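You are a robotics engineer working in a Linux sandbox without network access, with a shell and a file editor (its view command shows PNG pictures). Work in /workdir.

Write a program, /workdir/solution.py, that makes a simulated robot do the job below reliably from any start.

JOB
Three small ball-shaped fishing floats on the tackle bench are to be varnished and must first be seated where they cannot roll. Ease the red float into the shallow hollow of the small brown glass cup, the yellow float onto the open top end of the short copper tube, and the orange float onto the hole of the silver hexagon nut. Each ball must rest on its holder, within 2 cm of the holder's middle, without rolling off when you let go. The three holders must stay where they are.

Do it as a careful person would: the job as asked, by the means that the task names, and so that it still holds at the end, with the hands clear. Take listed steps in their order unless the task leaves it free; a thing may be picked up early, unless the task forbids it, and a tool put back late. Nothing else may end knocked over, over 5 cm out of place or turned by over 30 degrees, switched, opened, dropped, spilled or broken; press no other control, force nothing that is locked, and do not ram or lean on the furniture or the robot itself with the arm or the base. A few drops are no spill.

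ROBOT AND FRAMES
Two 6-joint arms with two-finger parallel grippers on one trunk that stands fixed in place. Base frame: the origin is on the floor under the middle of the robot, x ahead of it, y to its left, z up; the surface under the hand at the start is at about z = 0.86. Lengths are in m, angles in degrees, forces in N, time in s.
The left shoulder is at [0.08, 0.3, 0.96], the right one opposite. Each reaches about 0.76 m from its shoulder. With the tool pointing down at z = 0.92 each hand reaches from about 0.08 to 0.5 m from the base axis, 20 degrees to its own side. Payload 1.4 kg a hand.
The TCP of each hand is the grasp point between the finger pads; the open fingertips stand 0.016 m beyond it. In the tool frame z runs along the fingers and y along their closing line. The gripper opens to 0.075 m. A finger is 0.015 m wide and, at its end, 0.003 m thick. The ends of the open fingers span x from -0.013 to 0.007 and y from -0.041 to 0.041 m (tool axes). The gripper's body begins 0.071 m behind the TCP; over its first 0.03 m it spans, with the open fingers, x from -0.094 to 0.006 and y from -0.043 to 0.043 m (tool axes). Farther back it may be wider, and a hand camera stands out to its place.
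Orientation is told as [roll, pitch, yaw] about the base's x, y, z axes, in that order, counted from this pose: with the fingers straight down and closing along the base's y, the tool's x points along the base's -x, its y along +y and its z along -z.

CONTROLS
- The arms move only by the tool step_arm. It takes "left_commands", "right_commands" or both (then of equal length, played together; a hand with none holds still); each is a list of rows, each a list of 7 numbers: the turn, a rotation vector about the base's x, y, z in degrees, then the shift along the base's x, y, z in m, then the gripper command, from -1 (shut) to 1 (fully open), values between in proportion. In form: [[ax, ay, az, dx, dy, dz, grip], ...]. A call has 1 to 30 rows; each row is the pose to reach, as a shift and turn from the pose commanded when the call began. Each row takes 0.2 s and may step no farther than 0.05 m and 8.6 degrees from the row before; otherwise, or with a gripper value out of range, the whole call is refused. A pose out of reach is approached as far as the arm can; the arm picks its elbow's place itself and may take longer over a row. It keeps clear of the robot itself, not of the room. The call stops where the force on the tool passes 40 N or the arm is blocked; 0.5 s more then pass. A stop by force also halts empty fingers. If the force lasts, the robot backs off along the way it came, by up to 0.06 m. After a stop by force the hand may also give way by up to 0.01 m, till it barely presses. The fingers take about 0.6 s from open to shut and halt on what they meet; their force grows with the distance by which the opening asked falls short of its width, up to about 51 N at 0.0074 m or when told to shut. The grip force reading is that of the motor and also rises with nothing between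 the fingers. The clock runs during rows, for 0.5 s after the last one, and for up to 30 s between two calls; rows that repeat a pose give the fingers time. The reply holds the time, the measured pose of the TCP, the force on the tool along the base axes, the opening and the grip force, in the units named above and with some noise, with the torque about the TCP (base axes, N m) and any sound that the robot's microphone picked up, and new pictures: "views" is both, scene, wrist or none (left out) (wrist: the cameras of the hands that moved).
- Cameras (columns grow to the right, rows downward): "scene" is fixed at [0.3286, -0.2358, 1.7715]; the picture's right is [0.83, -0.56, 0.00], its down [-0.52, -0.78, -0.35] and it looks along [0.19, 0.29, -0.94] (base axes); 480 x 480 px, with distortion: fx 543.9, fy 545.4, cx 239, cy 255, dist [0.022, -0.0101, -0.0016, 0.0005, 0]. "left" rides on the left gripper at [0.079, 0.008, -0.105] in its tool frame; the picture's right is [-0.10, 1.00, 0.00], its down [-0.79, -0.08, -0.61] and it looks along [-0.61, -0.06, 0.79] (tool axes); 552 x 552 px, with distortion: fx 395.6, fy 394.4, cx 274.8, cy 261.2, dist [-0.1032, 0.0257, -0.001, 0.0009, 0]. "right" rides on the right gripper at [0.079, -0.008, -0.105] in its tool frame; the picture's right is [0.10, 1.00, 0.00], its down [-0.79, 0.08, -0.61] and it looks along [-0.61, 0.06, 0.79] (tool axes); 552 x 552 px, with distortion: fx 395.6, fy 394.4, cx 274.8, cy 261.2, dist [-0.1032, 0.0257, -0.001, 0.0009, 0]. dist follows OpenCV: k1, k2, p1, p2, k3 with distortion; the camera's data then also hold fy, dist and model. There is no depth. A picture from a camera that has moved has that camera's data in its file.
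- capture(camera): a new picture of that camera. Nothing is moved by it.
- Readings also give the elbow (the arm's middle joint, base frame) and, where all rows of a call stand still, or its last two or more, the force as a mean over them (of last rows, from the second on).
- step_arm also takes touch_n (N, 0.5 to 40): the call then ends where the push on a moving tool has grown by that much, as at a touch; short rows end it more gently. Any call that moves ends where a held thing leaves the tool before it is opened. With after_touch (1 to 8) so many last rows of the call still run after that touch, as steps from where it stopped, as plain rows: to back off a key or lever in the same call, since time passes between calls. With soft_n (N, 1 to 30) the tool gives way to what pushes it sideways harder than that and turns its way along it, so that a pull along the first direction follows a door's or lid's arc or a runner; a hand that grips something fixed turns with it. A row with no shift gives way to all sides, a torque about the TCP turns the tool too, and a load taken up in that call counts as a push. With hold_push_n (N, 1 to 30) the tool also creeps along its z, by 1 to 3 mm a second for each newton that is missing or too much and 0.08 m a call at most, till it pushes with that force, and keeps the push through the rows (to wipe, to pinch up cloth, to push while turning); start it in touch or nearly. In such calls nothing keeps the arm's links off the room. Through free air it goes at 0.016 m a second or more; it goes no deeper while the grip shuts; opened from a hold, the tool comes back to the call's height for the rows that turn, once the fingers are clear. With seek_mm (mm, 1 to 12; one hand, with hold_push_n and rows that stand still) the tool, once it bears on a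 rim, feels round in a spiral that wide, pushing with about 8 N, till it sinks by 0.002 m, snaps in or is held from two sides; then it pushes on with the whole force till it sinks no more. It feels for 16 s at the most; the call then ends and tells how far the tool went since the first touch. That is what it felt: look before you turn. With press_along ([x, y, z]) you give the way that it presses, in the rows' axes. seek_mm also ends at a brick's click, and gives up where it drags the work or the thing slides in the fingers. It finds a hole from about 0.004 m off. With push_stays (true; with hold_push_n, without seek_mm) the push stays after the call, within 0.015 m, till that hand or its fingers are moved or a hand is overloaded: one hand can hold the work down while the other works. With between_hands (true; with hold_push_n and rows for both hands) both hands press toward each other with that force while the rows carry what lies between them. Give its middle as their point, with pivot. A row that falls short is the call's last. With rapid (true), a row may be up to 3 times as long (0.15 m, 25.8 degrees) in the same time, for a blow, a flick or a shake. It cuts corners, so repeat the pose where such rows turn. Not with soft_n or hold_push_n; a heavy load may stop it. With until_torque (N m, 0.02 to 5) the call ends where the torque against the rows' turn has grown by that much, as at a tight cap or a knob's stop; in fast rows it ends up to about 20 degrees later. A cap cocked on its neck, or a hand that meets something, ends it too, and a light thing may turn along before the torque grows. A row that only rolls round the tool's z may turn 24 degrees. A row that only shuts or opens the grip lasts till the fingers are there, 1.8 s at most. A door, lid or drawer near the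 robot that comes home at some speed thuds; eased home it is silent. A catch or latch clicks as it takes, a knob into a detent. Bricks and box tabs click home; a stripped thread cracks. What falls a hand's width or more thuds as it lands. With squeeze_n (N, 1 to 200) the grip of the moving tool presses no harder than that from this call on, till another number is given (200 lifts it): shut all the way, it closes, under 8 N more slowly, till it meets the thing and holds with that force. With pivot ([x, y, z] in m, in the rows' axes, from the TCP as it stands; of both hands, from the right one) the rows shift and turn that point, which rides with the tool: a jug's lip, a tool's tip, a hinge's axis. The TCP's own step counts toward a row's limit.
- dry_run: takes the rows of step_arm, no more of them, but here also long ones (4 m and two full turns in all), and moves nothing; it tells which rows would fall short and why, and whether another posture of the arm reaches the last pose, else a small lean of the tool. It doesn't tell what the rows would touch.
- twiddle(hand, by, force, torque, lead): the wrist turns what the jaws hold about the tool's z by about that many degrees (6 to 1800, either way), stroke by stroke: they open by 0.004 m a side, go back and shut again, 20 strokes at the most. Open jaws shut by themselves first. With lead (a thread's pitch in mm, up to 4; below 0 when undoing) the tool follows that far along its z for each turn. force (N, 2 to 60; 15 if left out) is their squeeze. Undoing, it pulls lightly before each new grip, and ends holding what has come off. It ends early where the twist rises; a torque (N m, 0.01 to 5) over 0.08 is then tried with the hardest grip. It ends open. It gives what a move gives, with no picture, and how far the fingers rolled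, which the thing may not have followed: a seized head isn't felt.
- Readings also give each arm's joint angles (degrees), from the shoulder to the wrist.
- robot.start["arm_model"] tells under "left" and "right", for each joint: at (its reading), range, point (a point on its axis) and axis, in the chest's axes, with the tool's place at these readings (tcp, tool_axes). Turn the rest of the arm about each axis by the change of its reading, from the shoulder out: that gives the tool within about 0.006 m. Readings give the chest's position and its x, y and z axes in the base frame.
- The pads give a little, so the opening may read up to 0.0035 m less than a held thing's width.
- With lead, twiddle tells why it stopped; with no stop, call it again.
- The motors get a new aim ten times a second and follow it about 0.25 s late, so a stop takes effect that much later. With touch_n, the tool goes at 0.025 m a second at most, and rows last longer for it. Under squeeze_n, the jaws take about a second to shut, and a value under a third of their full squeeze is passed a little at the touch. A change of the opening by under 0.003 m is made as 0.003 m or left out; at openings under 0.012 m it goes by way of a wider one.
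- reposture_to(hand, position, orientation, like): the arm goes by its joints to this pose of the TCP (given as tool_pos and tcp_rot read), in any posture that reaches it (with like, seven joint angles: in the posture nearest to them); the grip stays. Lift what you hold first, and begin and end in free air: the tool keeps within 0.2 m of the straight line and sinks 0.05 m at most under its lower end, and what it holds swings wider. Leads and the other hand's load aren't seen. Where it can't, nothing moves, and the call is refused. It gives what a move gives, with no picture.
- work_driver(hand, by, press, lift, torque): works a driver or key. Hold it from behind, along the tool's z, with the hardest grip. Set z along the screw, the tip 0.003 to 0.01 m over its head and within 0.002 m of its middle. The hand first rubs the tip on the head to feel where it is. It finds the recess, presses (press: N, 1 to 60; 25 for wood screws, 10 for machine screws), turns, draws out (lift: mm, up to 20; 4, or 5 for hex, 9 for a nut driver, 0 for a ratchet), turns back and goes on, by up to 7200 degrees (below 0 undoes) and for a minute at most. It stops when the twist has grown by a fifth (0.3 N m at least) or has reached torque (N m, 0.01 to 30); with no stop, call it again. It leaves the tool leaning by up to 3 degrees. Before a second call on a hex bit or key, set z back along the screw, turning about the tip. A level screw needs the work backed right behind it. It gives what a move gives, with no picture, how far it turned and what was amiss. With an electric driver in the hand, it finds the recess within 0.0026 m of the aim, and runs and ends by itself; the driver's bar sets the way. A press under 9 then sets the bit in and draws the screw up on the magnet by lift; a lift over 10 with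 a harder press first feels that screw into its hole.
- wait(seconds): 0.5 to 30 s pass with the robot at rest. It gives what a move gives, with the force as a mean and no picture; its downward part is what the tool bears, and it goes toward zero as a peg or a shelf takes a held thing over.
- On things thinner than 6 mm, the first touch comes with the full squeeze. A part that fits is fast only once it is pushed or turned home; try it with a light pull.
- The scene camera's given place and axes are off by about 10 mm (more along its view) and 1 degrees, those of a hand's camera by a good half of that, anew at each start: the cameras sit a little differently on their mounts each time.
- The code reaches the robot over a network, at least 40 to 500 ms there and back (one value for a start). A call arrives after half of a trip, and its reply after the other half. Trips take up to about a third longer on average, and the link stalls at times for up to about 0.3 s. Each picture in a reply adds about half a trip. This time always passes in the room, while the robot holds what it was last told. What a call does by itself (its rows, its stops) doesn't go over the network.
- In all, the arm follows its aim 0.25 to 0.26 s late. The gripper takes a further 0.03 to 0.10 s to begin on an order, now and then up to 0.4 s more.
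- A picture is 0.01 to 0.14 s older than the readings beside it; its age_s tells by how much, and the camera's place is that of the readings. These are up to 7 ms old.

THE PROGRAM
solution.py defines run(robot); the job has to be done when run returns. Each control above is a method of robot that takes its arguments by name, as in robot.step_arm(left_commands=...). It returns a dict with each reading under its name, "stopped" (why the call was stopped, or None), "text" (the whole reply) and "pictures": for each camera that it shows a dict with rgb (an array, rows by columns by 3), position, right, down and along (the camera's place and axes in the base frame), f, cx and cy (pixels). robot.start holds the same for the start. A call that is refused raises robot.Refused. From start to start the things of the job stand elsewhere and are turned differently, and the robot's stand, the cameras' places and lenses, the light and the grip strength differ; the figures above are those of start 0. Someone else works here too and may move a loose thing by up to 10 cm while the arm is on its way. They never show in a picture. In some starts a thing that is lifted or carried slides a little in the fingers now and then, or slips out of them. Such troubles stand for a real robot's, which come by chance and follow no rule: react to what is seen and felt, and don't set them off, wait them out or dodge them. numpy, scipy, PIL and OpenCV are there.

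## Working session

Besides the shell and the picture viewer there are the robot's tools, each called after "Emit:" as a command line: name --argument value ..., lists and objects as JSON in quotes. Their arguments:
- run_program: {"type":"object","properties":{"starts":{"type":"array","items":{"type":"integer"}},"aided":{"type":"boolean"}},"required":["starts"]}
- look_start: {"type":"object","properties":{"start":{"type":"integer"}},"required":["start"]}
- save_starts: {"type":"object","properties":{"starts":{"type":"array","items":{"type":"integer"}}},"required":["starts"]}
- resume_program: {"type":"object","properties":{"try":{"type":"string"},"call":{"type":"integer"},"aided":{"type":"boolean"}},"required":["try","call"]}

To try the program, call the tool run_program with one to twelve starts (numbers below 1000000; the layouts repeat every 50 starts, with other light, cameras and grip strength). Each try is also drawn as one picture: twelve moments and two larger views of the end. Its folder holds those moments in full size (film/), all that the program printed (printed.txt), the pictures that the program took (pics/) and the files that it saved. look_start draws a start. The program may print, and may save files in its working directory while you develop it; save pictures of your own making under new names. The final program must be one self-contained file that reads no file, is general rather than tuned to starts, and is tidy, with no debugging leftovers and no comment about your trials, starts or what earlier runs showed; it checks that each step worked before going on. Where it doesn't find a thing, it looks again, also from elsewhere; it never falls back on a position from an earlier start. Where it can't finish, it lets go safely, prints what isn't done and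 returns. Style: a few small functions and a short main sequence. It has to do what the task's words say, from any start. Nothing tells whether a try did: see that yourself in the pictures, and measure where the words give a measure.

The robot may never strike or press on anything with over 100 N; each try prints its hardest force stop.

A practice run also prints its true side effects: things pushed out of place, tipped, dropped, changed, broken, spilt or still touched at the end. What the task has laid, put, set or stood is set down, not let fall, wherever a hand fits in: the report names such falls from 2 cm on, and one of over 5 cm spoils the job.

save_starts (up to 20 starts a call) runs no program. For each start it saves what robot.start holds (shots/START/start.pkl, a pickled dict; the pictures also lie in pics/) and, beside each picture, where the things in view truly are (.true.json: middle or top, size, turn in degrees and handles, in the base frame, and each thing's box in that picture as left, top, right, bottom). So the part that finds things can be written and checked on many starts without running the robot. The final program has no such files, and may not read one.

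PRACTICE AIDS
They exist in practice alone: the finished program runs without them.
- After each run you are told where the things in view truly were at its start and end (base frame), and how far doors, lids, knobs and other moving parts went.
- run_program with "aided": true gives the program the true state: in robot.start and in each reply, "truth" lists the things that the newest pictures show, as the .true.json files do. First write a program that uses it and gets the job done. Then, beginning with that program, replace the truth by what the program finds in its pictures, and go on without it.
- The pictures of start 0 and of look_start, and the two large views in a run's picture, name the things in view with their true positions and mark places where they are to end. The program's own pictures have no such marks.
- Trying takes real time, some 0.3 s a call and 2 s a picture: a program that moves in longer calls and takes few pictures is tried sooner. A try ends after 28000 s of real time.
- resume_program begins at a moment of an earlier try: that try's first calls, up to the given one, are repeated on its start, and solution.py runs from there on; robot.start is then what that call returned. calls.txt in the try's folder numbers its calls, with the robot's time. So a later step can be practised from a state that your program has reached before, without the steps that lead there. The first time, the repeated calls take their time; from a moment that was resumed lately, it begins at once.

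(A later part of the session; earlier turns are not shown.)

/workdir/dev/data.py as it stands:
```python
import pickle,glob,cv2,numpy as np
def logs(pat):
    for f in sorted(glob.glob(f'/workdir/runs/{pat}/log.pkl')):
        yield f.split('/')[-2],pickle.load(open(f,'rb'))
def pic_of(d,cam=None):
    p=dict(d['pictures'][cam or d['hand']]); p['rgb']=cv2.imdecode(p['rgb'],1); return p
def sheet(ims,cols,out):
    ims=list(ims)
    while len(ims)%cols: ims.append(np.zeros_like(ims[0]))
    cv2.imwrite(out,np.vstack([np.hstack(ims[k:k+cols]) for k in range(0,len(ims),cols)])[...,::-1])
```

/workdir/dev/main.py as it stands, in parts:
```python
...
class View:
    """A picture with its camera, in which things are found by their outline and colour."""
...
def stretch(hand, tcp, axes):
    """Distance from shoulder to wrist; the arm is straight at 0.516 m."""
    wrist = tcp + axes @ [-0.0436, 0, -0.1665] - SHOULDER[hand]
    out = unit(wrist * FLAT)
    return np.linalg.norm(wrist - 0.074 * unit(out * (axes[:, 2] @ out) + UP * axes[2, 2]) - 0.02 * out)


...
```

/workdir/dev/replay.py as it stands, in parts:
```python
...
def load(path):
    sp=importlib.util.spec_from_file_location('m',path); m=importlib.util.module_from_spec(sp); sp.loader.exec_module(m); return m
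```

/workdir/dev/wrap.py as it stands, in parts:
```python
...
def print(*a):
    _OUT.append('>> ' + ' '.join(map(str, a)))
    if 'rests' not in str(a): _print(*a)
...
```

View /workdir/dev/v.png

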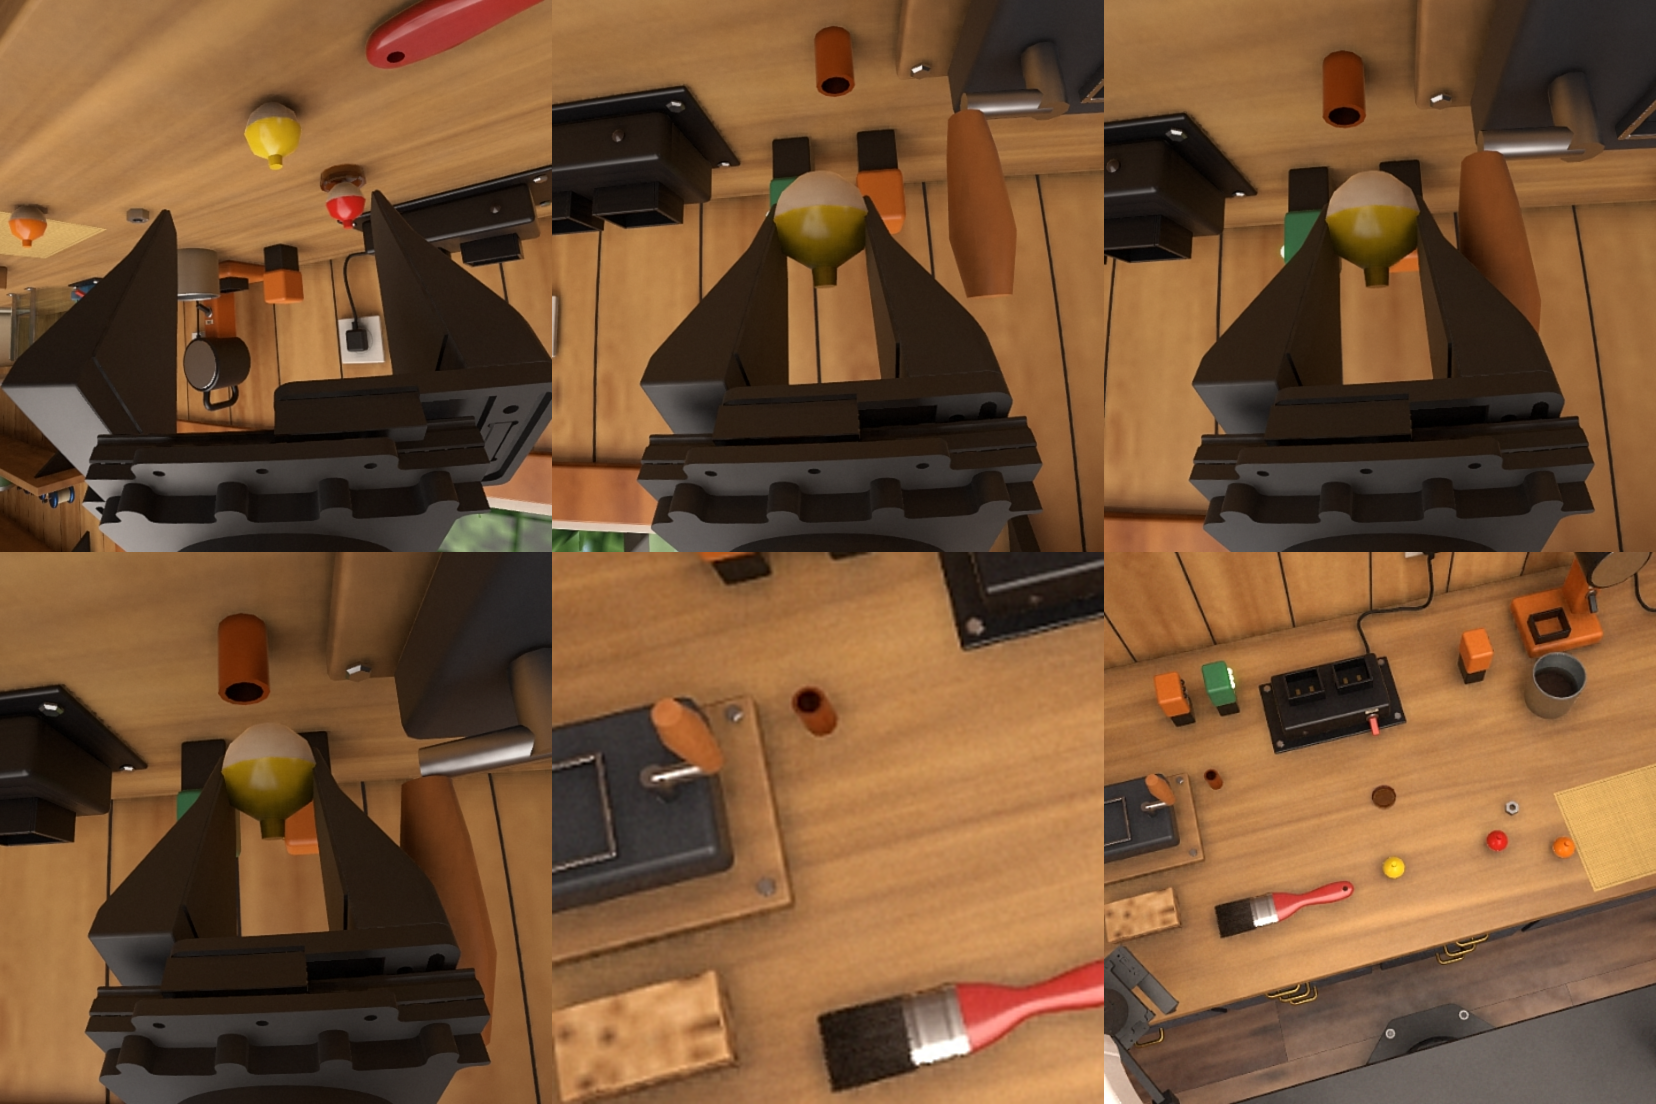

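```bash
cd /workdir && cut -c1-330 runs/014_start16/out.txt | grep "survey\|plan\|>>" | head -30; echo; sed -n '/plan yellow/,/plan orange/p' runs/014_start17/out.txt | cut -c1-170 | grep -v skew | sed -n 1,150p
```

```text
    survey {'red': [0.483, -0.109, 0.876], 'cup': [0.714, -0.028, 0.872], 'yellow': [0.486, 0.085, 0.876], 'tube': [0.724, 0.2, 0.894], 'orange': [0.483, -0.203, 0.876], 'nut': [0.598, -0.035, 0.87]} seated set() shift [0. 0. 0.] clutter 449
    plan red cost inf None  
    plan red cost 0.0 left (h-44 l34) (h-41 l34)
>> Setback: the red float or its holder is out of reach
    survey {'cup': [0.714, -0.028, 0.872], 'tube': [0.724, 0.201, 0.894], 'nut': [0.598, -0.035, 0.87], 'red': [0.483, -0.109, 0.876], 'yellow': [0.486, 0.085, 0.876], 'orange': [0.483, -0.203, 0.876]} seated set() shift [0. 0. 0.] clutter 449
    plan red cost inf None  
    plan red cost 0.0 left (h-44 l34) (h-41 l34)
>> Setback: the red float or its holder is out of reach
    survey {'cup': [0.714, -0.028, 0.872], 'tube': [0.724, 0.201, 0.894], 'nut': [0.598, -0.035, 0.87], 'red': [0.483, -0.109, 0.876], 'yellow': [0.486, 0.085, 0.876], 'orange': [0.483, -0.203, 0.876]} seated set() shift [0. 0. 0.] clutter 449
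    plan red cost inf None  
    plan red cost 0.0 left (h-44 l34) (h-41 l34)
>> Setback: the red float or its holder is out of reach
    survey {'cup': [0.714, -0.028, 0.872], 'tube': [0.724, 0.201, 0.894], 'nut': [0.597, -0.035, 0.87], 'red': [0.483, -0.109, 0.876], 'yellow': [0.486, 0.085, 0.876], 'orange': [0.483, -0.203, 0.876]} seated set() shift [0. 0. 0.] clutter 450
    plan red cost inf None  
    plan red cost 0.0 left (h-44 l34) (h-41 l34)
>> Setback: the red float or its holder is out of reach
    survey {'cup': [0.714, -0.028, 0.872], 'tube': [0.724, 0.2, 0.894], 'nut': [0.598, -0.035, 0.87], 'red': [0.483, -0.109, 0.876], 'yellow': [0.486, 0.085, 0.876], 'orange': [0.483, -0.203, 0.876]} seated set() shift [0. 0. 0.] clutter 449
    plan red cost inf None  
    plan red cost 0.0 left (h-44 l34) (h-41 l34)
>> Setback: the red float or its holder is out of reach
    survey {'cup': [0.714, -0.028, 0.872], 'tube': [0.724, 0.2, 0.894], 'nut': [0.598, -0.035, 0.87], 'red': [0.483, -0.109, 0.876], 'yellow': [0.486, 0.085, 0.876], 'orange': [0.483, -0.203, 0.876]} seated set() shift [0. 0. 0.] clutter 450
    plan red cost inf None  
    plan red cost 0.0 left (h-44 l34) (h-41 l34)
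>> Setback: the red float or its holder is out of reach
    survey {'cup': [0.714, -0.028, 0.872], 'tube': [0.724, 0.2, 0.894], 'nut': [0.598, -0.035, 0.87], 'red': [0.483, -0.109, 0.876], 'yellow': [0.486, 0.085, 0.876], 'orange': [0.484, -0.204, 0.876]} seated set() shift [0. 0. 0.] clutter 450
    plan yellow cost 7.3 left (h-27 l46) (h-9 l50)
    plan yellow cost 12.1 left (h-28 l48) (h-9 l54)
    survey {'cup': [0.714, -0.028, 0.872], 'tube': [0.724, 0.2, 0.894], 'nut': [0.598, -0.035, 0.87], 'red': [0.483, -0.109, 0.876], 'yellow': [0.744, 0.218, 0.876], 'orange': [0.483, -0.203, 0.876]} seated {'yellow'} shift [ 0.007 -0.006 -0.01 ] clutter 450
    plan orange cost 0.6 right (h12 l36) (h15 l36)
    plan orange cost 0.6 right (h12 l36) (h16 l36)

    plan yellow cost 7.6 left (h-37 l46) (h-15 l50)
26 stand_off l [0.4018, 0.0463, 0.9667] miss [-1.7  6.3  4.2] w0.075 F[-2.9, 2.0, -0.6] 
    locate yellow 1.56 moved [ -3.4 -17.2  22.7]
    locate yellow 1.80 moved [ 0.8 -0.7 -0.1]
    plan yellow cost 3.0 left (h-39 l44) (h-16 l46)
27 stand_off l [0.4014, 0.0273, 0.9742] miss [ 0.6  0.2 -0.1] w0.075 F[-2.0, 1.9, 0.1] 
    locate yellow 1.85 moved [-0.5 -0.4  0.6]
    locate yellow 1.85 moved [-0.2  0.  -0.1]
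28 pick_up/close_in l [0.4258, 0.0085, 0.9553] miss [0.8 1.2 0.1] w0.058 F[-3.4, 2.9, -0.5] 
    locate yellow 1.92 moved [-0.5  0.5  1.4]
    locate yellow 1.92 moved [0. 0. 0.]
29 pick_up/close_in l [0.4465, -0.0103, 0.9254] miss [-0.4 -0.1  0.9] w0.058 F[-2.9, 3.4, -0.8] 
    locate yellow 1.80 moved [ 0.5 -0.7  0.9]
    locate yellow 1.83 moved [-0.1 -0.   0. ]
30 pick_up/close_in l [0.46, -0.022, 0.9078] miss [ 0.3 -1.2 -1. ] w0.058 F[-3.5, 3.4, -0.8] 
    locate yellow 1.73 moved [-0.9  0.8  0.6]
    locate yellow 1.74 moved [-0.  -0.  -0.1]
31 pick_up/close_in l [0.4644, -0.0253, 0.9004] miss [-0.6 -0.3  0. ] w0.058 F[-3.0, 2.9, 0.0] 
32 pick_up/close_in l [0.4686, -0.0283, 0.897] miss [-0.1 -0.3  1.8] w0.058 F[-2.2, 2.0, 0.1] 
    locate yellow 1.84 moved [-0.  -0.   0.1]
    locate yellow 1.87 moved [-0.1 -0.1 -0.1]
33 pick_up/set_fingers l [0.4702, -0.0298, 0.8978] miss [ 1.6 -1.5  0.8] w0.031 F[-3.1, 1.7, 0.6] 
34 pick_up/rise l [0.4732, -0.0318, 0.967] miss [  0.4   0.1 -11.4] w0.031 F[1.4, -1.0, -2.4] 
35 seat_float/stand_off l [0.61, 0.1351, 1.0248] miss [ 0.5 -2.5 13. ] w0.031 F[-3.9, 1.7, -2.1] 
    locate tube 2.59 moved [ 4.3 11.   1.8]
    locate tube 2.61 moved [-0.  -0.1 -0.1]
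36 seat_float/close_in l [0.65, 0.1507, 0.9973] miss [-0.2 -0.4  1.1] w0.031 F[-8.0, 0.7, -3.1] 
    locate tube 2.64 moved [1.2 0.4 0.2]
    locate tube 2.64 moved [ 0.8 -0.4 -0.6]
    locate yellow 1.95 moved [-0.5  0.1  0.4]
    hold [ 3.5 -0.   7.8]
37 seat_float/close_in l [0.6785, 0.138, 0.9645] miss [0.1 1.5 0.8] w0.031 F[-7.0, 2.1, -2.6] 
    locate tube 2.54 moved [ 3.1 -6.9  0.7]
    locate tube 2.59 moved [-0.  -0.  -0.1]
    locate yellow 1.82 moved [-0.   0.  -0.1]
    hold [ 3.6 -0.   7.9]
38 seat_float/close_in l [0.6963, 0.1254, 0.9476] miss [1.4 3.2 0.6] w0.031 F[-4.0, 1.2, -0.1] 
    locate tube 2.16 moved [ 5.4 -9.7  1.4]
    locate tube 2.49 moved [ 0.5 -0.4 -0.4]
    locate yellow 1.78 moved [-0.5  0.4  0.2]
    hold [3.6 0.3 7.6]
39 seat_float/close_in l [0.696, 0.1231, 0.9449] miss [-11.8  15.1   6.3] w0.031 F[-2.1, 1.1, 1.1] 
    locate yellow 1.76 moved [-0.5  0.  -0.1]
    hold [3.8 0.1 7.6]
40 seat_float/close_in l [0.6968, 0.1169, 0.9338] miss [-15.5  11.1   0.3] w0.031 F[4.7, -0.1, -0.7] 
41 seat_float/close_in l [0.6968, 0.1165, 0.9333] miss [-15.6  10.7  -0.2] w0.030 F[3.6, -1.1, 1.4] 
>> Setback: the left hand did not get to the tube
42 withdraw/set_down/rise l [0.6953, 0.1168, 0.9697] miss [-1.8  0.4 -8.8] w0.030 F[3.5, -1.1, -0.9] 
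43 withdraw/set_down/stand_off l [0.4046, 0.0254, 0.9888] miss [ 2.2  0.6 10.3] w0.030 F[3.8, -1.6, 1.2] 
44 withdraw/set_down l [0.4219, 0.0087, 0.9611] miss [-4.7  3.3  0.3] w0.030 F[-3.4, 3.5, -1.4] 
45 withdraw/set_down l [0.4502, -0.0132, 0.9273] miss [ 0.1  0.2 -0.1] w0.030 F[-2.3, 2.4, -0.8] 
46 withdraw/set_down l [0.4652, -0.0249, 0.91] miss [ 2.1 -1.   1.2] w0.030 F[-2.4, 3.8, 0.6] 
47 withdraw/set_down l [0.4672, -0.0278, 0.9009] miss [-1.1  0.2 -0.4] w0.030 F[-2.8, 2.7, -0.1] 
48 withdraw/set_down l [0.4713, -0.0308, 0.8984] miss [ 0.3 -0.7  0.8] w0.030 F[-3.4, 3.2, -0.2] 
49 withdraw/set_down/let_go/set_fingers l [0.4721, -0.0315, 0.8992] miss [ 0.8 -0.7  0.8] w0.052 F[-2.3, 2.5, 1.6] 
50 withdraw/clear_away/rise l [0.476, -0.0342, 0.9679] miss [  1.4  -0.7 -10.5] w0.052 F[1.5, -0.9, -0.9] 
51 withdraw/clear_away/park l [0.29, 0.4278, 1.0011] miss [-0.  -2.2 11.1] w0.075 F[-1.1, -0.8, -1.8] 
    survey {'cup': [0.611, 0.068, 0.872], 'tube': [0.709, 0.133, 0.894], 'nut': [0.505, -0.216, 0.87], 'red': [0.614, 0.067, 0.876], 'yellow': [0.482, -0.011, 0.876], 'or
    plan yellow cost 5.3 left (h-39 l46) (h4 l48)
53 stand_off l [0.3975, 0.0334, 0.9763] miss [-0.3  5.3 -2.2] w0.075 F[-2.6, 2.5, -1.7] 
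    locate yellow 1.84 moved [ 0.   0.8 -3. ]
    locate yellow 1.83 moved [-0.1 -0.   0.1]
    plan yellow cost 5.1 left (h-39 l46) (h4 l48)
54 stand_off l [0.3989, 0.0278, 0.9778] miss [ 1.3 -0.9  2.1] w0.075 F[-1.1, 1.3, 0.8] 
    locate yellow 1.84 moved [ 0.8 -0.5 -0.3]
    locate yellow 1.83 moved [-0.   0.1 -0. ]
55 pick_up/close_in l [0.4236, 0.0067, 0.9536] miss [-1.7  0.3 -1.1] w0.060 F[-1.1, 0.4, 0.3] 
    locate yellow 1.90 moved [-0.3  0.5  1.9]
    locate yellow 1.90 moved [ 0.  -0.  -0.1]
56 pick_up/close_in l [0.4454, -0.0102, 0.9248] miss [-1.8  0.8  0.5] w0.057 F[-4.0, 3.6, 0.4] 
    locate yellow 1.73 moved [ 0.9 -1.4  0.8]
    locate yellow 1.74 moved [ 0.1  0.  -0. ]
57 pick_up/close_in l [0.4613, -0.0223, 0.9081] miss [ 1.  -0.4  0.1] w0.057 F[-3.6, 3.8, 1.0] 
    locate yellow 1.73 moved [-0.3  0.4  1.4]
    locate yellow 1.75 moved [-0.9  0.9  0.1]
58 pick_up/close_in l [0.464, -0.0248, 0.9] miss [-1.5  1.  -0.7] w0.057 F[-3.4, 3.4, -0.3] 
59 pick_up/close_in l [0.4697, -0.0292, 0.8958] miss [ 0.6 -0.5  0.3] w0.057 F[-3.0, 2.5, 0.7] 
    locate yellow 1.64 moved [-0.2 -0.3  0.3]
    locate yellow 1.70 moved [-0.4  0.4 -0. ]
60 pick_up/set_fingers l [0.4723, -0.0309, 0.8982] miss [ 2.6 -1.7  2.4] w0.030 F[-0.5, 2.2, 1.3] 
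61 pick_up/rise l [0.4744, -0.0337, 0.9666] miss [ -0.4  -0.8 -12.7] w0.030 F[2.0, -0.9, -0.8] 
62 pick_up/rise l [0.4745, -0.0338, 0.98] miss [ 0.3 -0.3  0.6] w0.030 F[1.1, -0.5, -1.3] 
63 seat_float/stand_off l [0.6019, 0.102, 1.0246] miss [-0.9 -3.4 12.4] w0.030 F[-9.1, 3.8, -3.2] 
    locate tube 2.44 moved [ 2.9  4.3 -0.8]
    locate tube 2.56 moved [-1.   0.5  0.4]
64 seat_float/close_in l [0.6411, 0.117, 0.9934] miss [0.6 0.8 0.7] w0.030 F[3.5, -1.3, 4.0] 
    locate tube 2.56 moved [2.8 0.8 2.1]
    locate tube 2.57 moved [0.1 0.  0.1]
    locate yellow 1.80 moved [ 0.   0.1 -0.1]
    hold [4.8 0.1 6.4]
65 seat_float/close_in l [0.6725, 0.1194, 0.965] miss [-0.2  0.6  1.4] w0.030 F[-8.0, 2.6, -2.0] 
    locate tube 2.48 moved [ 3.  -2.2  0. ]
    locate tube 2.50 moved [-0.6  0.   0.3]
    locate yellow 1.82 moved [-0.5  0.   0.4]
    hold [4.6 0.2 6.1]
66 seat_float/close_in l [0.6905, 0.1167, 0.9464] miss [ 0.3 -0.8  0.2] w0.030 F[-7.9, 2.3, -1.3] 
    locate tube 2.34 moved [ 3.2 -4.5  0.4]
    locate tube 2.47 moved [-0.   0.2 -0.2]
    locate yellow 1.88 moved [-0.6 -0.2 -0.3]
    hold [5.1 0.  6.1]
67 seat_float/close_in l [0.7001, 0.1116, 0.9369] miss [-0.6 -2.7 -0.5] w0.030 F[-7.6, 2.2, -0.1] 
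    locate yellow 2.03 moved [0.1 0.3 0.3]
    hold [4.8 0.3 5.9]
68 seat_float/close_in l [0.7062, 0.1164, 0.9335] miss [0.9 2.1 1.7] w0.030 F[-1.9, 0.3, 0.0] 
69 seat_float/let_go/set_fingers l [0.7062, 0.1165, 0.9335] miss [0.  0.1 0. ] w0.052 F[-1.1, -1.2, 0.5] 
70 withdraw/clear_away/rise l [0.7042, 0.1171, 0.9826] miss [ -1.3   0.4 -18.8] w0.052 F[-6.2, 2.0, -2.7] 
71 withdraw/clear_away/rise l [0.7039, 0.1167, 1.0126] miss [ 0.6 -0.6 11.2] w0.052 F[1.9, -1.0, 0.4] 
72 withdraw/clear_away/park l [0.2919, 0.4322, 0.9905] miss [1.9 2.2 0.5] w0.075 F[1.4, 0.5, -1.0] 
    survey {'cup': [0.611, 0.068, 0.872], 'tube': [0.709, 0.133, 0.894], 'nut': [0.505, -0.216, 0.87], 'red': [0.614, 0.067, 0.876], 'yellow': [0.714, 0.144, 0.876], 'ora
    plan orange cost 0.0 right (h15 l34) (h8 l34)
```

```bash
cd /workdir && sed -n '/^5[2-9] /,$p' runs/014_start19/out.txt | cut -c1-300 | sed -n 1,110p; sed -n '/^64 /,/^72 /p' runs/014_start10/out.txt | cut -c1-200
```

```text
52 pick_up/rise l [0.4561, 0.0149, 0.9721] miss [  0.4  -0.4 -13.8] w0.031 F[2.2, -1.6, -1.5] 
53 pick_up/rise l [0.4556, 0.015, 0.9874] miss [-0.  -0.2  1.1] w0.031 F[0.8, -0.6, -0.6] 
54 seat_float/stand_off l [0.5033, 0.0953, 0.9978] miss [-2.5 -1.4 11.5] w0.031 F[-5.2, 2.9, -2.9] 
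    locate nut 2.36 moved [-0.7  2.  -3.6]
    locate nut 2.36 moved [ 0.2 -0.1 -0.2]
    skew [ 0.8  0.7 -0.5] mount [ 2.6  3.9 -5.7] 
55 seat_float/close_in l [0.52, 0.1053, 0.9564] miss [ 1.4 -0.6  5. ] w0.031 F[0.2, -0.1, 1.6] 
    locate nut 2.31 moved [-0.4 -0.4  1.9]
    locate nut 2.26 moved [ 0.4  0.3 -0.3]
    skew [ 1.3  0.4 -0.9] mount [ 2.6  3.9 -5.7] 
    locate orange 1.47 moved [ 0.9 -0.4 -0.4]
    hold [3.8 0.  7. ]
56 seat_float/close_in l [0.539, 0.0915, 0.9154] miss [-2.6  4.9 -6.3] w0.031 F[-4.7, 3.3, -1.2] 
    locate nut 1.45 moved [-0.3 -2.2  1.1]
    locate nut 0.28 moved [ 2.4  3.7 -0.4]
    skew [-0.3 -1.8  0.1] mount [ 2.6  3.9 -5.7] 
    locate orange 0.65 moved [1.4 2.7 0.5]
    hold [3.8 0.  7. ]
57 seat_float/close_in l [0.5624, 0.0771, 0.908] miss [ 4.  -1.9  1.8] w0.031 F[-6.3, 3.8, -1.9] 
    locate nut 0.91 moved [-1.9 -1.2  0.5]
    locate nut -0.21 moved [8.3 8.2 1.9]
    skew [-2.9 -3.7  1.9] mount [ 2.6  3.9 -5.7] 
    locate orange -0.03 moved [8.2 7.7 5. ]
    hold [3.8 0.  7. ]
58 seat_float/close_in l [0.5694, 0.079, 0.9006] miss [-3.4 -3.1  0.9] w0.031 F[-7.0, 2.5, -0.9] 
    locate orange -0.05 moved [8.5 8.6 4.8]
    hold [3.8 0.  7. ]
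59 seat_float/close_in l [0.5774, 0.0792, 0.8944] miss [ 0.8  0.  -0.1] w0.031 F[-10.1, 4.1, -2.5] 
60 seat_float/let_go/set_fingers l [0.5772, 0.0787, 0.8948] miss [-0.2 -0.5  0.4] w0.053 F[-0.2, 0.7, -0.2] 
61 withdraw/clear_away/rise l [0.5823, 0.0786, 0.9721] miss [  2.2   1.1 -14. ] w0.053 F[4.8, -3.0, 0.0] 
62 withdraw/clear_away/rise l [0.5828, 0.0791, 0.9845] miss [ 0.9  0.3 -1.8] w0.053 F[0.0, -1.3, -2.1] 
63 withdraw/clear_away/park l [0.2911, 0.428, 1.0033] miss [ 1.1 -2.  13.3] w0.075 F[-2.3, -1.3, -1.2] 
    survey {'cup': [0.598, 0.174, 0.872], 'tube': [0.522, 0.321, 0.894], 'nut': [0.543, 0.059, 0.87], 'red': [0.598, 0.177, 0.876], 'yellow': [0.519, 0.336, 0.876], 'orange': [0.565, 0.073, 0.876]} seated {'red', 'yellow'} shift [ 0.024  0.008 -0.001] clutter 1668
    plan orange cost 8.7 left (h-12 l42) (h-35 l42)
65 stand_off l [0.496, 0.1054, 0.9844] miss [-5.9  4.6 -1.9] w0.075 F[-4.3, 2.0, -1.1] 
    locate orange 0.11 moved [21.6 22.  12.2]
>> Setback: the left hand's camera does not see the orange float
66 withdraw/clear_away/park l [0.2941, 0.4249, 0.9902] miss [ 4.1 -5.1  0.2] w0.075 F[-2.5, -2.6, -2.3] 
    survey {'cup': [0.598, 0.174, 0.872], 'tube': [0.522, 0.321, 0.894], 'nut': [0.543, 0.059, 0.87], 'red': [0.598, 0.177, 0.876], 'yellow': [0.519, 0.336, 0.876], 'orange': [0.565, 0.073, 0.876]} seated {'red', 'yellow'} shift [ 0.024  0.008 -0.001] clutter 1669
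    plan orange cost 8.7 left (h-12 l42) (h-35 l42)
68 stand_off l [0.4993, 0.1046, 0.9849] miss [-2.6  3.8 -1.4] w0.075 F[-4.0, 2.5, -1.9] 
    locate orange 0.13 moved [26.2 20.7  9.5]
>> Setback: the left hand's camera does not see the orange float
69 withdraw/clear_away/park l [0.293, 0.4295, 0.9899] miss [ 3.  -0.5 -0.1] w0.075 F[-3.2, -2.3, -2.0] 
    survey {'cup': [0.598, 0.174, 0.872], 'tube': [0.522, 0.321, 0.894], 'nut': [0.543, 0.059, 0.87], 'red': [0.598, 0.177, 0.876], 'yellow': [0.519, 0.336, 0.876]} seated {'red', 'yellow'} shift [ 0.024  0.008 -0.001] clutter 1673
71 search_with_hands l [0.2722, 0.1241, 1.0201] miss [-2.3  4.1  0.1] w0.075 F[-2.0, 3.0, -2.3] 
    locate orange -1.30 moved [52.7 34.  12.4]
    locate orange -1.73 moved [58.4 30.8 23.5]
    locate orange -1.72 moved [ 52.4 -49.5  -5.5]
    locate orange -1.24 moved [ 50.1 -23.9  -7.3]
72 search_with_hands l [0.3376, 0.3192, 1.0204] miss [-1.3 -5.2  0.4] w0.075 F[-4.2, -0.2, -4.7] 
    locate orange 0.20 moved [ 9.   6.3 -0.4]
    locate orange -1.29 moved [22.7 54.  -0.4]
    locate orange -4.50 moved [ 25.  110.4  21.2]
    locate orange 0.58 moved [-0.5  2.4  2.7]
73 search_with_hands/park l [0.2935, 0.4288, 0.9916] miss [ 3.5 -1.2  1.6] w0.075 F[-2.3, -3.1, -2.3] 
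74 search_with_hands r [0.2702, -0.1175, 1.0178] miss [-4.3  2.5 -2.2] w0.075 F[-2.3, -3.5, -2.9] 
    locate orange 1.02 moved [ 4.3  1.9 -3.5]
    locate orange 1.01 moved [ 4.5  1.6 -3.6]
    locate orange 1.04 moved [ 3.4  0.6 -2.6]
    locate orange 1.00 moved [ 4.3  1.7 -3.8]
75 search_with_hands r [0.3389, -0.3249, 1.0239] miss [-0.  -0.5  3.9] w0.075 F[-2.2, 0.9, -1.6] 
    locate orange 1.03 moved [ 0.2 -0.7  0.7]
    locate orange 1.03 moved [-2.4 -1.7  1.5]
    locate orange 1.03 moved [ 1.5  0.2 -0.6]
    locate orange 1.01 moved [ 3.1  0.2 -0.9]
76 search_with_hands/park r [0.2915, -0.4291, 0.9901] miss [1.5 0.9 0.1] w0.075 F[-2.3, 2.6, -2.4] 
>> Setback: the orange float is nowhere to be seen
    survey {'cup': [0.598, 0.174, 0.872], 'tube': [0.522, 0.321, 0.894], 'nut': [0.543, 0.059, 0.87], 'red': [0.598, 0.177, 0.876], 'yellow': [0.519, 0.336, 0.876]} seated {'red', 'yellow'} shift [ 0.024  0.008 -0.001] clutter 1672
78 search_with_hands l [0.2716, 0.126, 1.016] miss [-2.9  6.  -4. ] w0.075 F[-3.0, 3.6, -3.4] 
    locate orange -1.32 moved [51.6 32.  15.4]
    locate orange -6.42 moved [116.7  74.5  13.3]
    locate orange -7.36 moved [125.   79.6  11.2]
    locate orange -5.85 moved [110.7  72.3  12.1]
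79 search_with_hands l [0.3381, 0.3208, 1.0219] miss [-0.8 -3.6  1.9] w0.075 F[-2.2, -0.4, -1.9] 
    locate orange -1.24 moved [19.5 54.1 -7.6]
    locate orange -0.86 moved [19.6 41.1 15.7]
    locate orange -0.92 moved [18.  51.6  7.1]
    locate orange -1.45 moved [17.6 64.5 13.8]
80 search_with_hands/park l [0.2918, 0.4279, 0.9918] miss [ 1.8 -2.1  1.8] w0.075 F[-4.2, -2.5, -3.3] 
81 search_with_hands r [0.2713, -0.124, 1.0165] miss [-3.2 -4.  -3.5] w0.075 F[-1.5, -1.6, -1.8] 
    locate orange 0.99 moved [ 4.3  2.1 -3.1]
    locate orange 1.01 moved [ 5.1  1.3 -3.5]
    locate orange 0.96 moved [ 4.3  2.2 -3.1]
    locate orange 1.00 moved [ 2.6  1.3 -2.6]
82 search_with_hands r [0.3382, -0.3213, 1.0207] miss [-0.7  3.1  0.7] w0.075 F[-0.6, 0.3, 0.0] 
    locate orange 1.17 moved [-2.  -2.2  2.3]
    locate orange 1.16 moved [ 0.3 -1.5  0.7]
    locate orange 1.12 moved [ 4.   0.4 -3.1]
    locate orange 1.13 moved [ 4.1  0.3 -1.4]
83 search_with_hands/park r [0.2945, -0.4282, 0.9914] miss [4.5 1.8 1.4] w0.075 F[-1.0, 2.9, -1.4] 
>> Setback: the orange float is nowhere to be seen
    survey {'cup': [0.598, 0.174, 0.872], 'tube': [0.522, 0.321, 0.894], 'nut': [0.543, 0.059, 0.87], 'red': [0.598, 0.177, 0.876], 'yellow': [0.519, 0.336, 0.876]} seated {'red', 'yellow'} shift [ 0.024  0.008 -0.001] clutter 1671
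85 search_with_hands l [0.2737, 0.1252, 1.0176] miss [-0.8  5.2 -2.4] w0.075 F[-1.7, 2.6, -2.6] 
    locate orange -1.35 moved [58.  24.7 14.7]
    locate orange -5.12 moved [105.1  66.4  17.6]
    locate orange -6.55 moved [116.7  76.   10.2]
    locate orange -4.69 moved [99.3 65.6 15.8]
86 search_with_hands l [0.3383, 0.3209, 1.0185] miss [-0.6 -3.5 -1.5] w0.075 F[-1.8, -0.5, -2.8] 
    locate orange -0.94 moved [25.1 43.7  5.2]
    locate orange -1.05 moved [19.1 55.6 -7.4]
    locate orange 0.25 moved [5.  4.8 3. ]
    locate orange -0.71 moved [20.4 40.1  3.5]
87 search_with_hands/park l [0.2939, 0.4293, 0.9936] miss [ 3.9 -0.7  3.6] w0.075 F[-2.4, -1.1, -2.6] 
88 search_with_hands r [0.2707, -0.1254, 1.0185] miss [-3.8 -5.4 -1.5] w0.075 F[-1.3, -3.1, -2.3] 
    locate orange 1.05 moved [ 4.8  1.  -3.6]
    locate orange 1.06 moved [ 3.2  0.5 -2.4]
    locate orange 1.08 moved [ 3.1  0.6 -2.6]
    locate orange 1.04 moved [ 5.6  2.5 -4.1]
89 search_with_hands r [0.3394, -0.3217, 1.0204] miss [0.5 2.7 0.4] w0.075 F[-1.9, 0.6, -1.6] 
64 pick_up/rise r [0.4188, -0.2357, 0.9721] miss [ 1.5  0.1 -6.5] w0.032 F[-0.3, -1.4, -2.9] 
65 seat_float/stand_off r [0.4327, -0.2003, 0.9862] miss [-1.2 -2.3  6.9] w0.032 F[-3.8, -1.1, -1.6] 
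    locate nut 2.59 moved [-0.4  0.4 -0.8]
    locate nut 2.59 moved [ 0. -0. -0.]
    skew [-1.1 -2.7  0.7] mount [-0.4  8.6  1.9] 
66 seat_float/close_in r [0.4417, -0.1781, 0.9539] miss [2.4 2.1 5.1] w0.032 F[0.2, -0.1, 2.0] 
    locate nut 2.49 moved [ 1.3 -1.4 -0.5]
    locate nut 2.50 moved [0.  0.1 0. ]
    skew [-1.4 -2.7  0.9] mount [-0.4  8.6  1.9] 
    locate orange 1.60 moved [ 0.4  0.3 -0.3]
    hold [2.9 0.2 8.2]
67 seat_float/close_in r [0.4682, -0.1779, 0.916] miss [-1.9  2.1 -0.4] w0.032 F[-1.0, 2.1, 2.0] 
    locate nut 2.33 moved [ 0.2 -2.4  0.6]
    locate nut 2.33 moved [-0.7 -0.1  0.5]
    skew [-1.3 -2.5  0.8] mount [-0.4  8.6  1.9] 
    locate orange 1.79 moved [-0.6 -0.2  0.1]
    hold [3.2 0.2 8. ]
68 seat_float/close_in r [0.4811, -0.1829, 0.8951] miss [-4.4 -1.  -5.3] w0.032 F[-6.7, -0.9, -0.5] 
    locate nut 0.99 moved [-1.8 -0.2  1.9]
    locate nut 1.09 moved [-1.8 -0.8  3. ]
    skew [-4.2  2.5  2.7] mount [-0.4  8.6  1.9] 
    locate orange 1.82 moved [-0.3 -0.1  0.5]
    hold [3.1 0.1 7.7]
69 seat_float/close_in r [0.49, -0.1812, 0.8964] miss [2.1 0.6 1.7] w0.032 F[-3.8, 0.5, -0.5] 
    locate orange 1.80 moved [-0.   0.2 -0. ]
    hold [3.1 0.3 7.7]
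70 seat_float/close_in r [0.4928, -0.1822, 0.8906] miss [ 0.1 -0.4  1.1] w0.032 F[-2.0, 0.2, 0.2] 
71 seat_float/let_go/set_fingers r [0.4929, -0.1818, 0.8907] miss [0.1 0.4 0.1] w0.053 F[-2.4, 0.0, 0.2] 
72 withdraw/clear_away/rise r [0.4987, -0.1803, 0.9693] miss [ 1.1  0.2 -9.8] w0.053 F[-0.5, -0.6, -1.8] 
```

```bash
cd /workdir/dev && export OMP_NUM_THREADS=1 OPENBLAS_NUM_THREADS=1; python - <<'E'
import pickle,numpy as np,cv2
from data import *
import main as M
L=pickle.load(open('../runs/014_start19/log.pkl','rb'))
ims=[]
for i in (54,55,56,57,65): ims.append(pic_of(L[i][1])['rgb'])
s=pic_of(L[64][1],'scene')['rgb']
ims.append(cv2.resize(s,(552,552)))
sheet(ims,3,'/workdir/dev/v.png')
old=M.View.bench_tone
def bt(s):
    t=old(s); s.t=t; return t
M.View.bench_tone=bt
for i,(tag,d) in enumerate(L[:72]):
    for c in d['pictures']:
        v=M.View(pic_of(d,c)); print(i,tag,c,v.t.round(2))
E
```

```text
0 start scene [5.12 0.27 0.31]
0 start right [5.14 0.18 0.41]
0 start left [4.94 0.25 0.35]
1 wake left [5.02 0.25 0.35]
2 wake/park left [5.04 0.26 0.37]
3 wake right [5.22 0.17 0.4 ]
4 wake/park right [5.44 0.01 0.39]
5 survey scene [5.15 0.26 0.31]
6 stand_off left [4.92 0.26 0.39]
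7 stand_off left [4.94 0.26 0.39]
8 pick_up/close_in left [4.94 0.26 0.38]
9 pick_up/close_in left [4.96 0.26 0.38]
10 pick_up/close_in left [4.95 0.26 0.38]
11 pick_up/close_in left [4.91 0.26 0.38]
12 pick_up/close_in left [4.96 0.26 0.38]
15 seat_float/stand_off left [4.95 0.26 0.41]
16 seat_float/close_in left [5.03 0.27 0.4 ]
17 seat_float/close_in left [4.85 0.27 0.4 ]
18 seat_float/close_in left [4.9  0.27 0.41]
19 seat_float/close_in left [4.91 0.27 0.4 ]
20 seat_float/close_in left [4.89 0.27 0.4 ]
24 survey scene [5.15 0.26 0.31]
25 stand_off left [5.09 0.25 0.38]
26 stand_off left [4.96 0.26 0.38]
27 pick_up/close_in left [5.   0.26 0.38]
28 pick_up/close_in left [4.86 0.26 0.38]
29 pick_up/close_in left [4.96 0.26 0.37]
30 pick_up/close_in left [4.89 0.26 0.38]
31 pick_up/close_in left [4.93 0.26 0.38]
34 seat_float/stand_off left [4.95 0.26 0.4 ]
35 seat_float/close_in left [5.01 0.26 0.39]
36 seat_float/close_in left [4.97 0.26 0.39]
37 seat_float/close_in left [4.94 0.26 0.39]
38 seat_float/close_in left [4.94 0.26 0.39]
39 seat_float/close_in left [4.93 0.26 0.39]
43 survey scene [5.16 0.26 0.31]
44 stand_off left [5.02 0.26 0.38]
45 stand_off left [5.02 0.26 0.38]
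46 pick_up/close_in left [4.9  0.26 0.38]
47 pick_up/close_in left [4.93 0.26 0.37]
48 pick_up/close_in left [4.89 0.26 0.37]
49 pick_up/close_in left [4.84 0.26 0.37]
50 pick_up/close_in left [4.97 0.26 0.37]
54 seat_float/stand_off left [5.02 0.26 0.39]
55 seat_float/close_in left [4.91 0.26 0.39]
56 seat_float/close_in left [4.88 0.27 0.38]
57 seat_float/close_in left [4.93 0.26 0.39]
58 seat_float/close_in left [4.9  0.26 0.39]
59 seat_float/close_in left [4.87 0.26 0.39]
64 survey scene [5.16 0.26 0.31]
65 stand_off left [5.01 0.26 0.4 ]
67 survey scene [5.16 0.26 0.31]
68 stand_off left [4.96 0.26 0.4 ]
70 survey scene [5.16 0.26 0.31]
71 search_with_hands left [5.05 0.25 0.38]
```

View /workdir/dev/v.png

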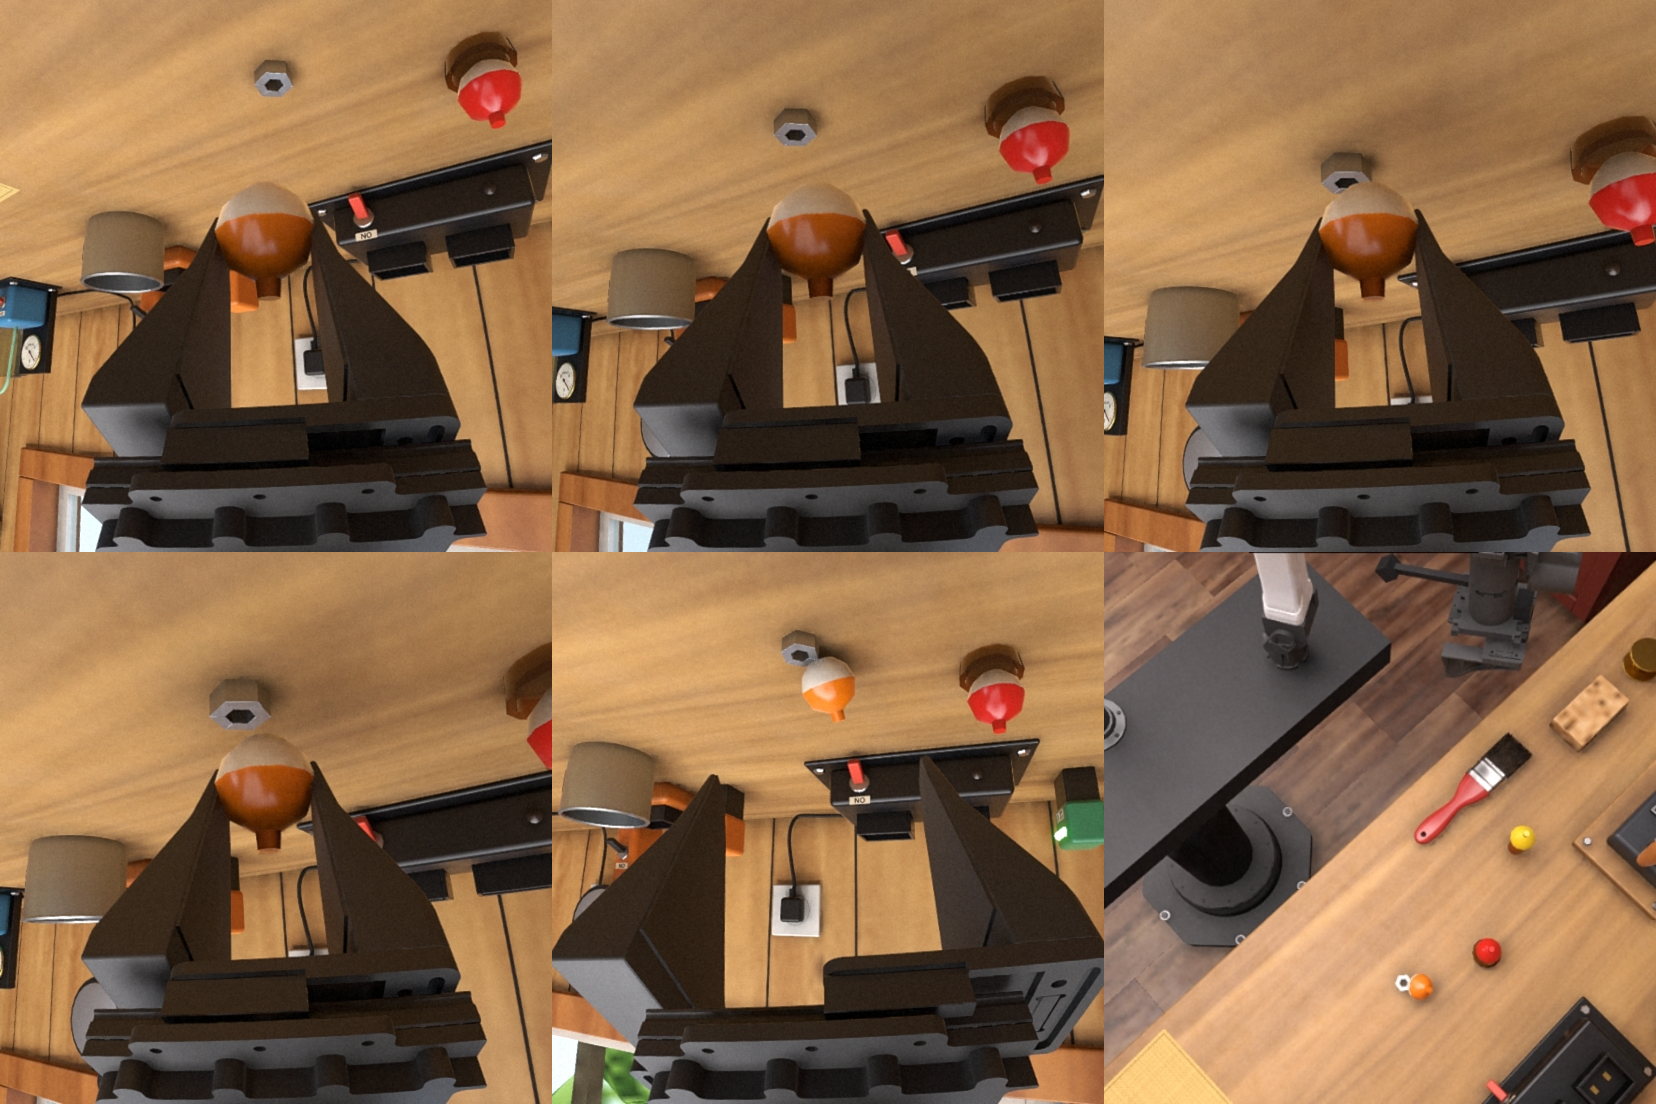

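```bash
cd /workdir/dev && export OMP_NUM_THREADS=1 OPENBLAS_NUM_THREADS=1; python - <<'E'
import pickle,numpy as np,cv2
from data import *
import main as M
from scipy.spatial.transform import Rotation as R
np.set_printoptions(precision=1,suppress=True,linewidth=200)
for name,L in logs('014_*'):
    e=[np.abs(d['state']['skew']@d['state']['skew'].T-np.eye(3)).max() for t,d in L if 'state' in d]
    print(name,'%.1e'%max(e))
L=pickle.load(open('../runs/014_start17/log.pkl','rb'))
for i in list(range(33,42))+list(range(61,70)):
    tag,d=L[i]; tcp=np.array(d['left_tool_pos']); ax=R.from_euler('xyz',d['left_tcp_rot'],degrees=True).as_matrix()@M.FINGERS_DOWN
    b=[t for t in d['truth'] if t['name']=='bobber']
    t=min(b,key=lambda t:np.linalg.norm(np.array(t['centre'])-tcp)) if b else None
    print(i,tag[-20:],d['left_tcp_rot'],d['left_joint angles'],'stretch %.3f aim %.3f'%(M.stretch('left',tcp,ax),M.stretch('left',d['state']['aim'],ax)),'true-read',(np.array(t['centre'])-tcp-ax@[.004,0,.007])*1000 if t else '',t and t['tilt'],R.from_matrix(d['state']['skew']).as_rotvec(degrees=True))
E
```

```text
014_start10 3.8e-05
014_start11 2.8e-07
014_start13 3.1e-07
014_start14 3.7e-06
014_start15 2.6e-06
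014_start16 4.1e-11
014_start17 1.9e-06
014_start18 1.4e-06
014_start19 2.4e-02
014_start8 1.2e-06
014_start9 3.9e-05
33 pick_up/set_fingers [-2.1, -49.9, -37.4] [38.3, 27.7, 0.0, 101.3, 1.1, 88.5, 0.5] stretch 0.372 aim 0.370 true-read [  5.8  11.7 -14.2] 0 [-1.   3.7  1.1]
34 pick_up/rise [-2.7, -57.3, -36.8] [38.3, 20.0, 0.0, 100.9, 1.8, 88.6, 0.8] stretch 0.374 aim 0.379 true-read [  6.   10.3 -16.9] 7 [-1.   3.7  1.1]
35 seat_float/stand_off [-2.5, -51.9, -15.2] [16.1, 32.4, 0.0, 65.8, 30.0, 88.2, 0.6] stretch 0.463 aim 0.456 true-read [  1.2   3.  -14.3] 2 [-1.   3.7  1.1]
36 seat_float/close_in [-2.7, -49.7, -13.8] [13.4, 44.4, 0.0, 50.8, 35.2, 87.1, -0.2] stretch 0.489 aim 0.488 true-read [ -0.6   3.3 -14.7] 1 [-1.1  4.   1.1]
37 seat_float/close_in [-2.6, -49.6, -14.4] [13.9, 55.1, 0.0, 38.9, 36.4, 87.1, -0.3] stretch 0.503 aim 0.503 true-read [ -5.1  10.  -14.9] 1 [-1.  4.  1.]
38 seat_float/close_in [-2.5, -49.8, -14.4] [14.8, 67.9, 0.0, 18.2, 44.2, 87.8, 0.2] stretch 0.515 aim 0.515 true-read [ -9.9  19.6 -16. ] 1 [-1.1  4.6  1.1]
39 seat_float/close_in [-2.5, -49.5, -14.3] [15.0, 69.2, 0.0, 16.0, 45.3, 88.0, 0.4] stretch 0.516 aim 0.528 true-read [-10.6  16.9 -16.3] 1 [-1.2  5.4  1.2]
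40 seat_float/close_in [-2.4, -49.4, -14.9] [15.5, 68.7, 0.0, 19.5, 42.4, 88.1, 0.4] stretch 0.515 aim 0.532 true-read [-10.3  17.1 -16.2] 2 [-1.2  5.4  1.2]
41 seat_float/close_in [-2.4, -49.4, -14.8] [15.6, 68.3, 0.0, 20.5, 41.9, 88.1, 0.5] stretch 0.515 aim 0.532 true-read [-10.3  17.5 -15.7] 2 [-1.2  5.4  1.2]
61 pick_up/rise [-2.4, -59.5, -37.3] [38.3, 19.7, 0.0, 103.1, -2.3, 88.4, 0.5] stretch 0.367 aim 0.373 true-read [  5.6  11.4 -17.6] 7 [-1.1  3.7  1.2]
62 pick_up/rise [-2.7, -61.0, -37.0] [38.3, 18.3, 0.0, 103.0, -2.3, 88.4, 0.6] stretch 0.367 aim 0.366 true-read [  5.4  10.6 -18.1] 9 [-1.1  3.7  1.2]
63 seat_float/stand_off [-3.4, -53.2, 5.3] [24.5, 34.7, 0.0, 62.4, 32.5, 110.3, 18.5] stretch 0.470 aim 0.463 true-read [ -0.1   5.1 -13.2] 2 [-1.1  3.7  1.2]
64 seat_float/close_in [-5.5, -53.0, 8.5] [21.1, 42.8, 0.0, 56.2, 30.0, 108.0, 18.2] stretch 0.481 aim 0.480 true-read [ -1.3   4.2 -15. ] 2 [-2.3  5.3  2.6]
65 seat_float/close_in [-6.0, -53.4, 9.1] [19.6, 51.5, 0.0, 47.6, 29.2, 107.0, 17.4] stretch 0.493 aim 0.493 true-read [ -2.8   5.8 -14.6] 2 [-2.2  4.7  2.6]
66 seat_float/close_in [-5.9, -53.3, 9.0] [19.3, 58.5, 0.0, 38.8, 31.1, 106.7, 17.2] stretch 0.504 aim 0.503 true-read [ -5.8  10.5 -15. ] 2 [-2.3  5.1  2.6]
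67 seat_float/close_in [-5.9, -53.3, 8.7] [19.4, 64.2, 0.0, 30.0, 34.1, 106.6, 17.1] stretch 0.511 aim 0.510 true-read [ -8.4  13.6 -15.5] 2 [-2.9  7.   3.3]
68 seat_float/close_in [-6.1, -53.4, 9.1] [18.8, 67.0, 0.0, 25.4, 35.7, 106.3, 16.9] stretch 0.513 aim 0.513 true-read [ -9.5  15.8 -16.1] 2 [-2.9  7.   3.3]
69 t/let_go/set_fingers [-6.1, -53.4, 9.2] [18.8, 67.0, 0.0, 25.4, 35.7, 106.3, 16.9] stretch 0.513 aim 0.513 true-read [ -9.5  14.7 -16.1] 0 [-2.9  7.   3.3]
```

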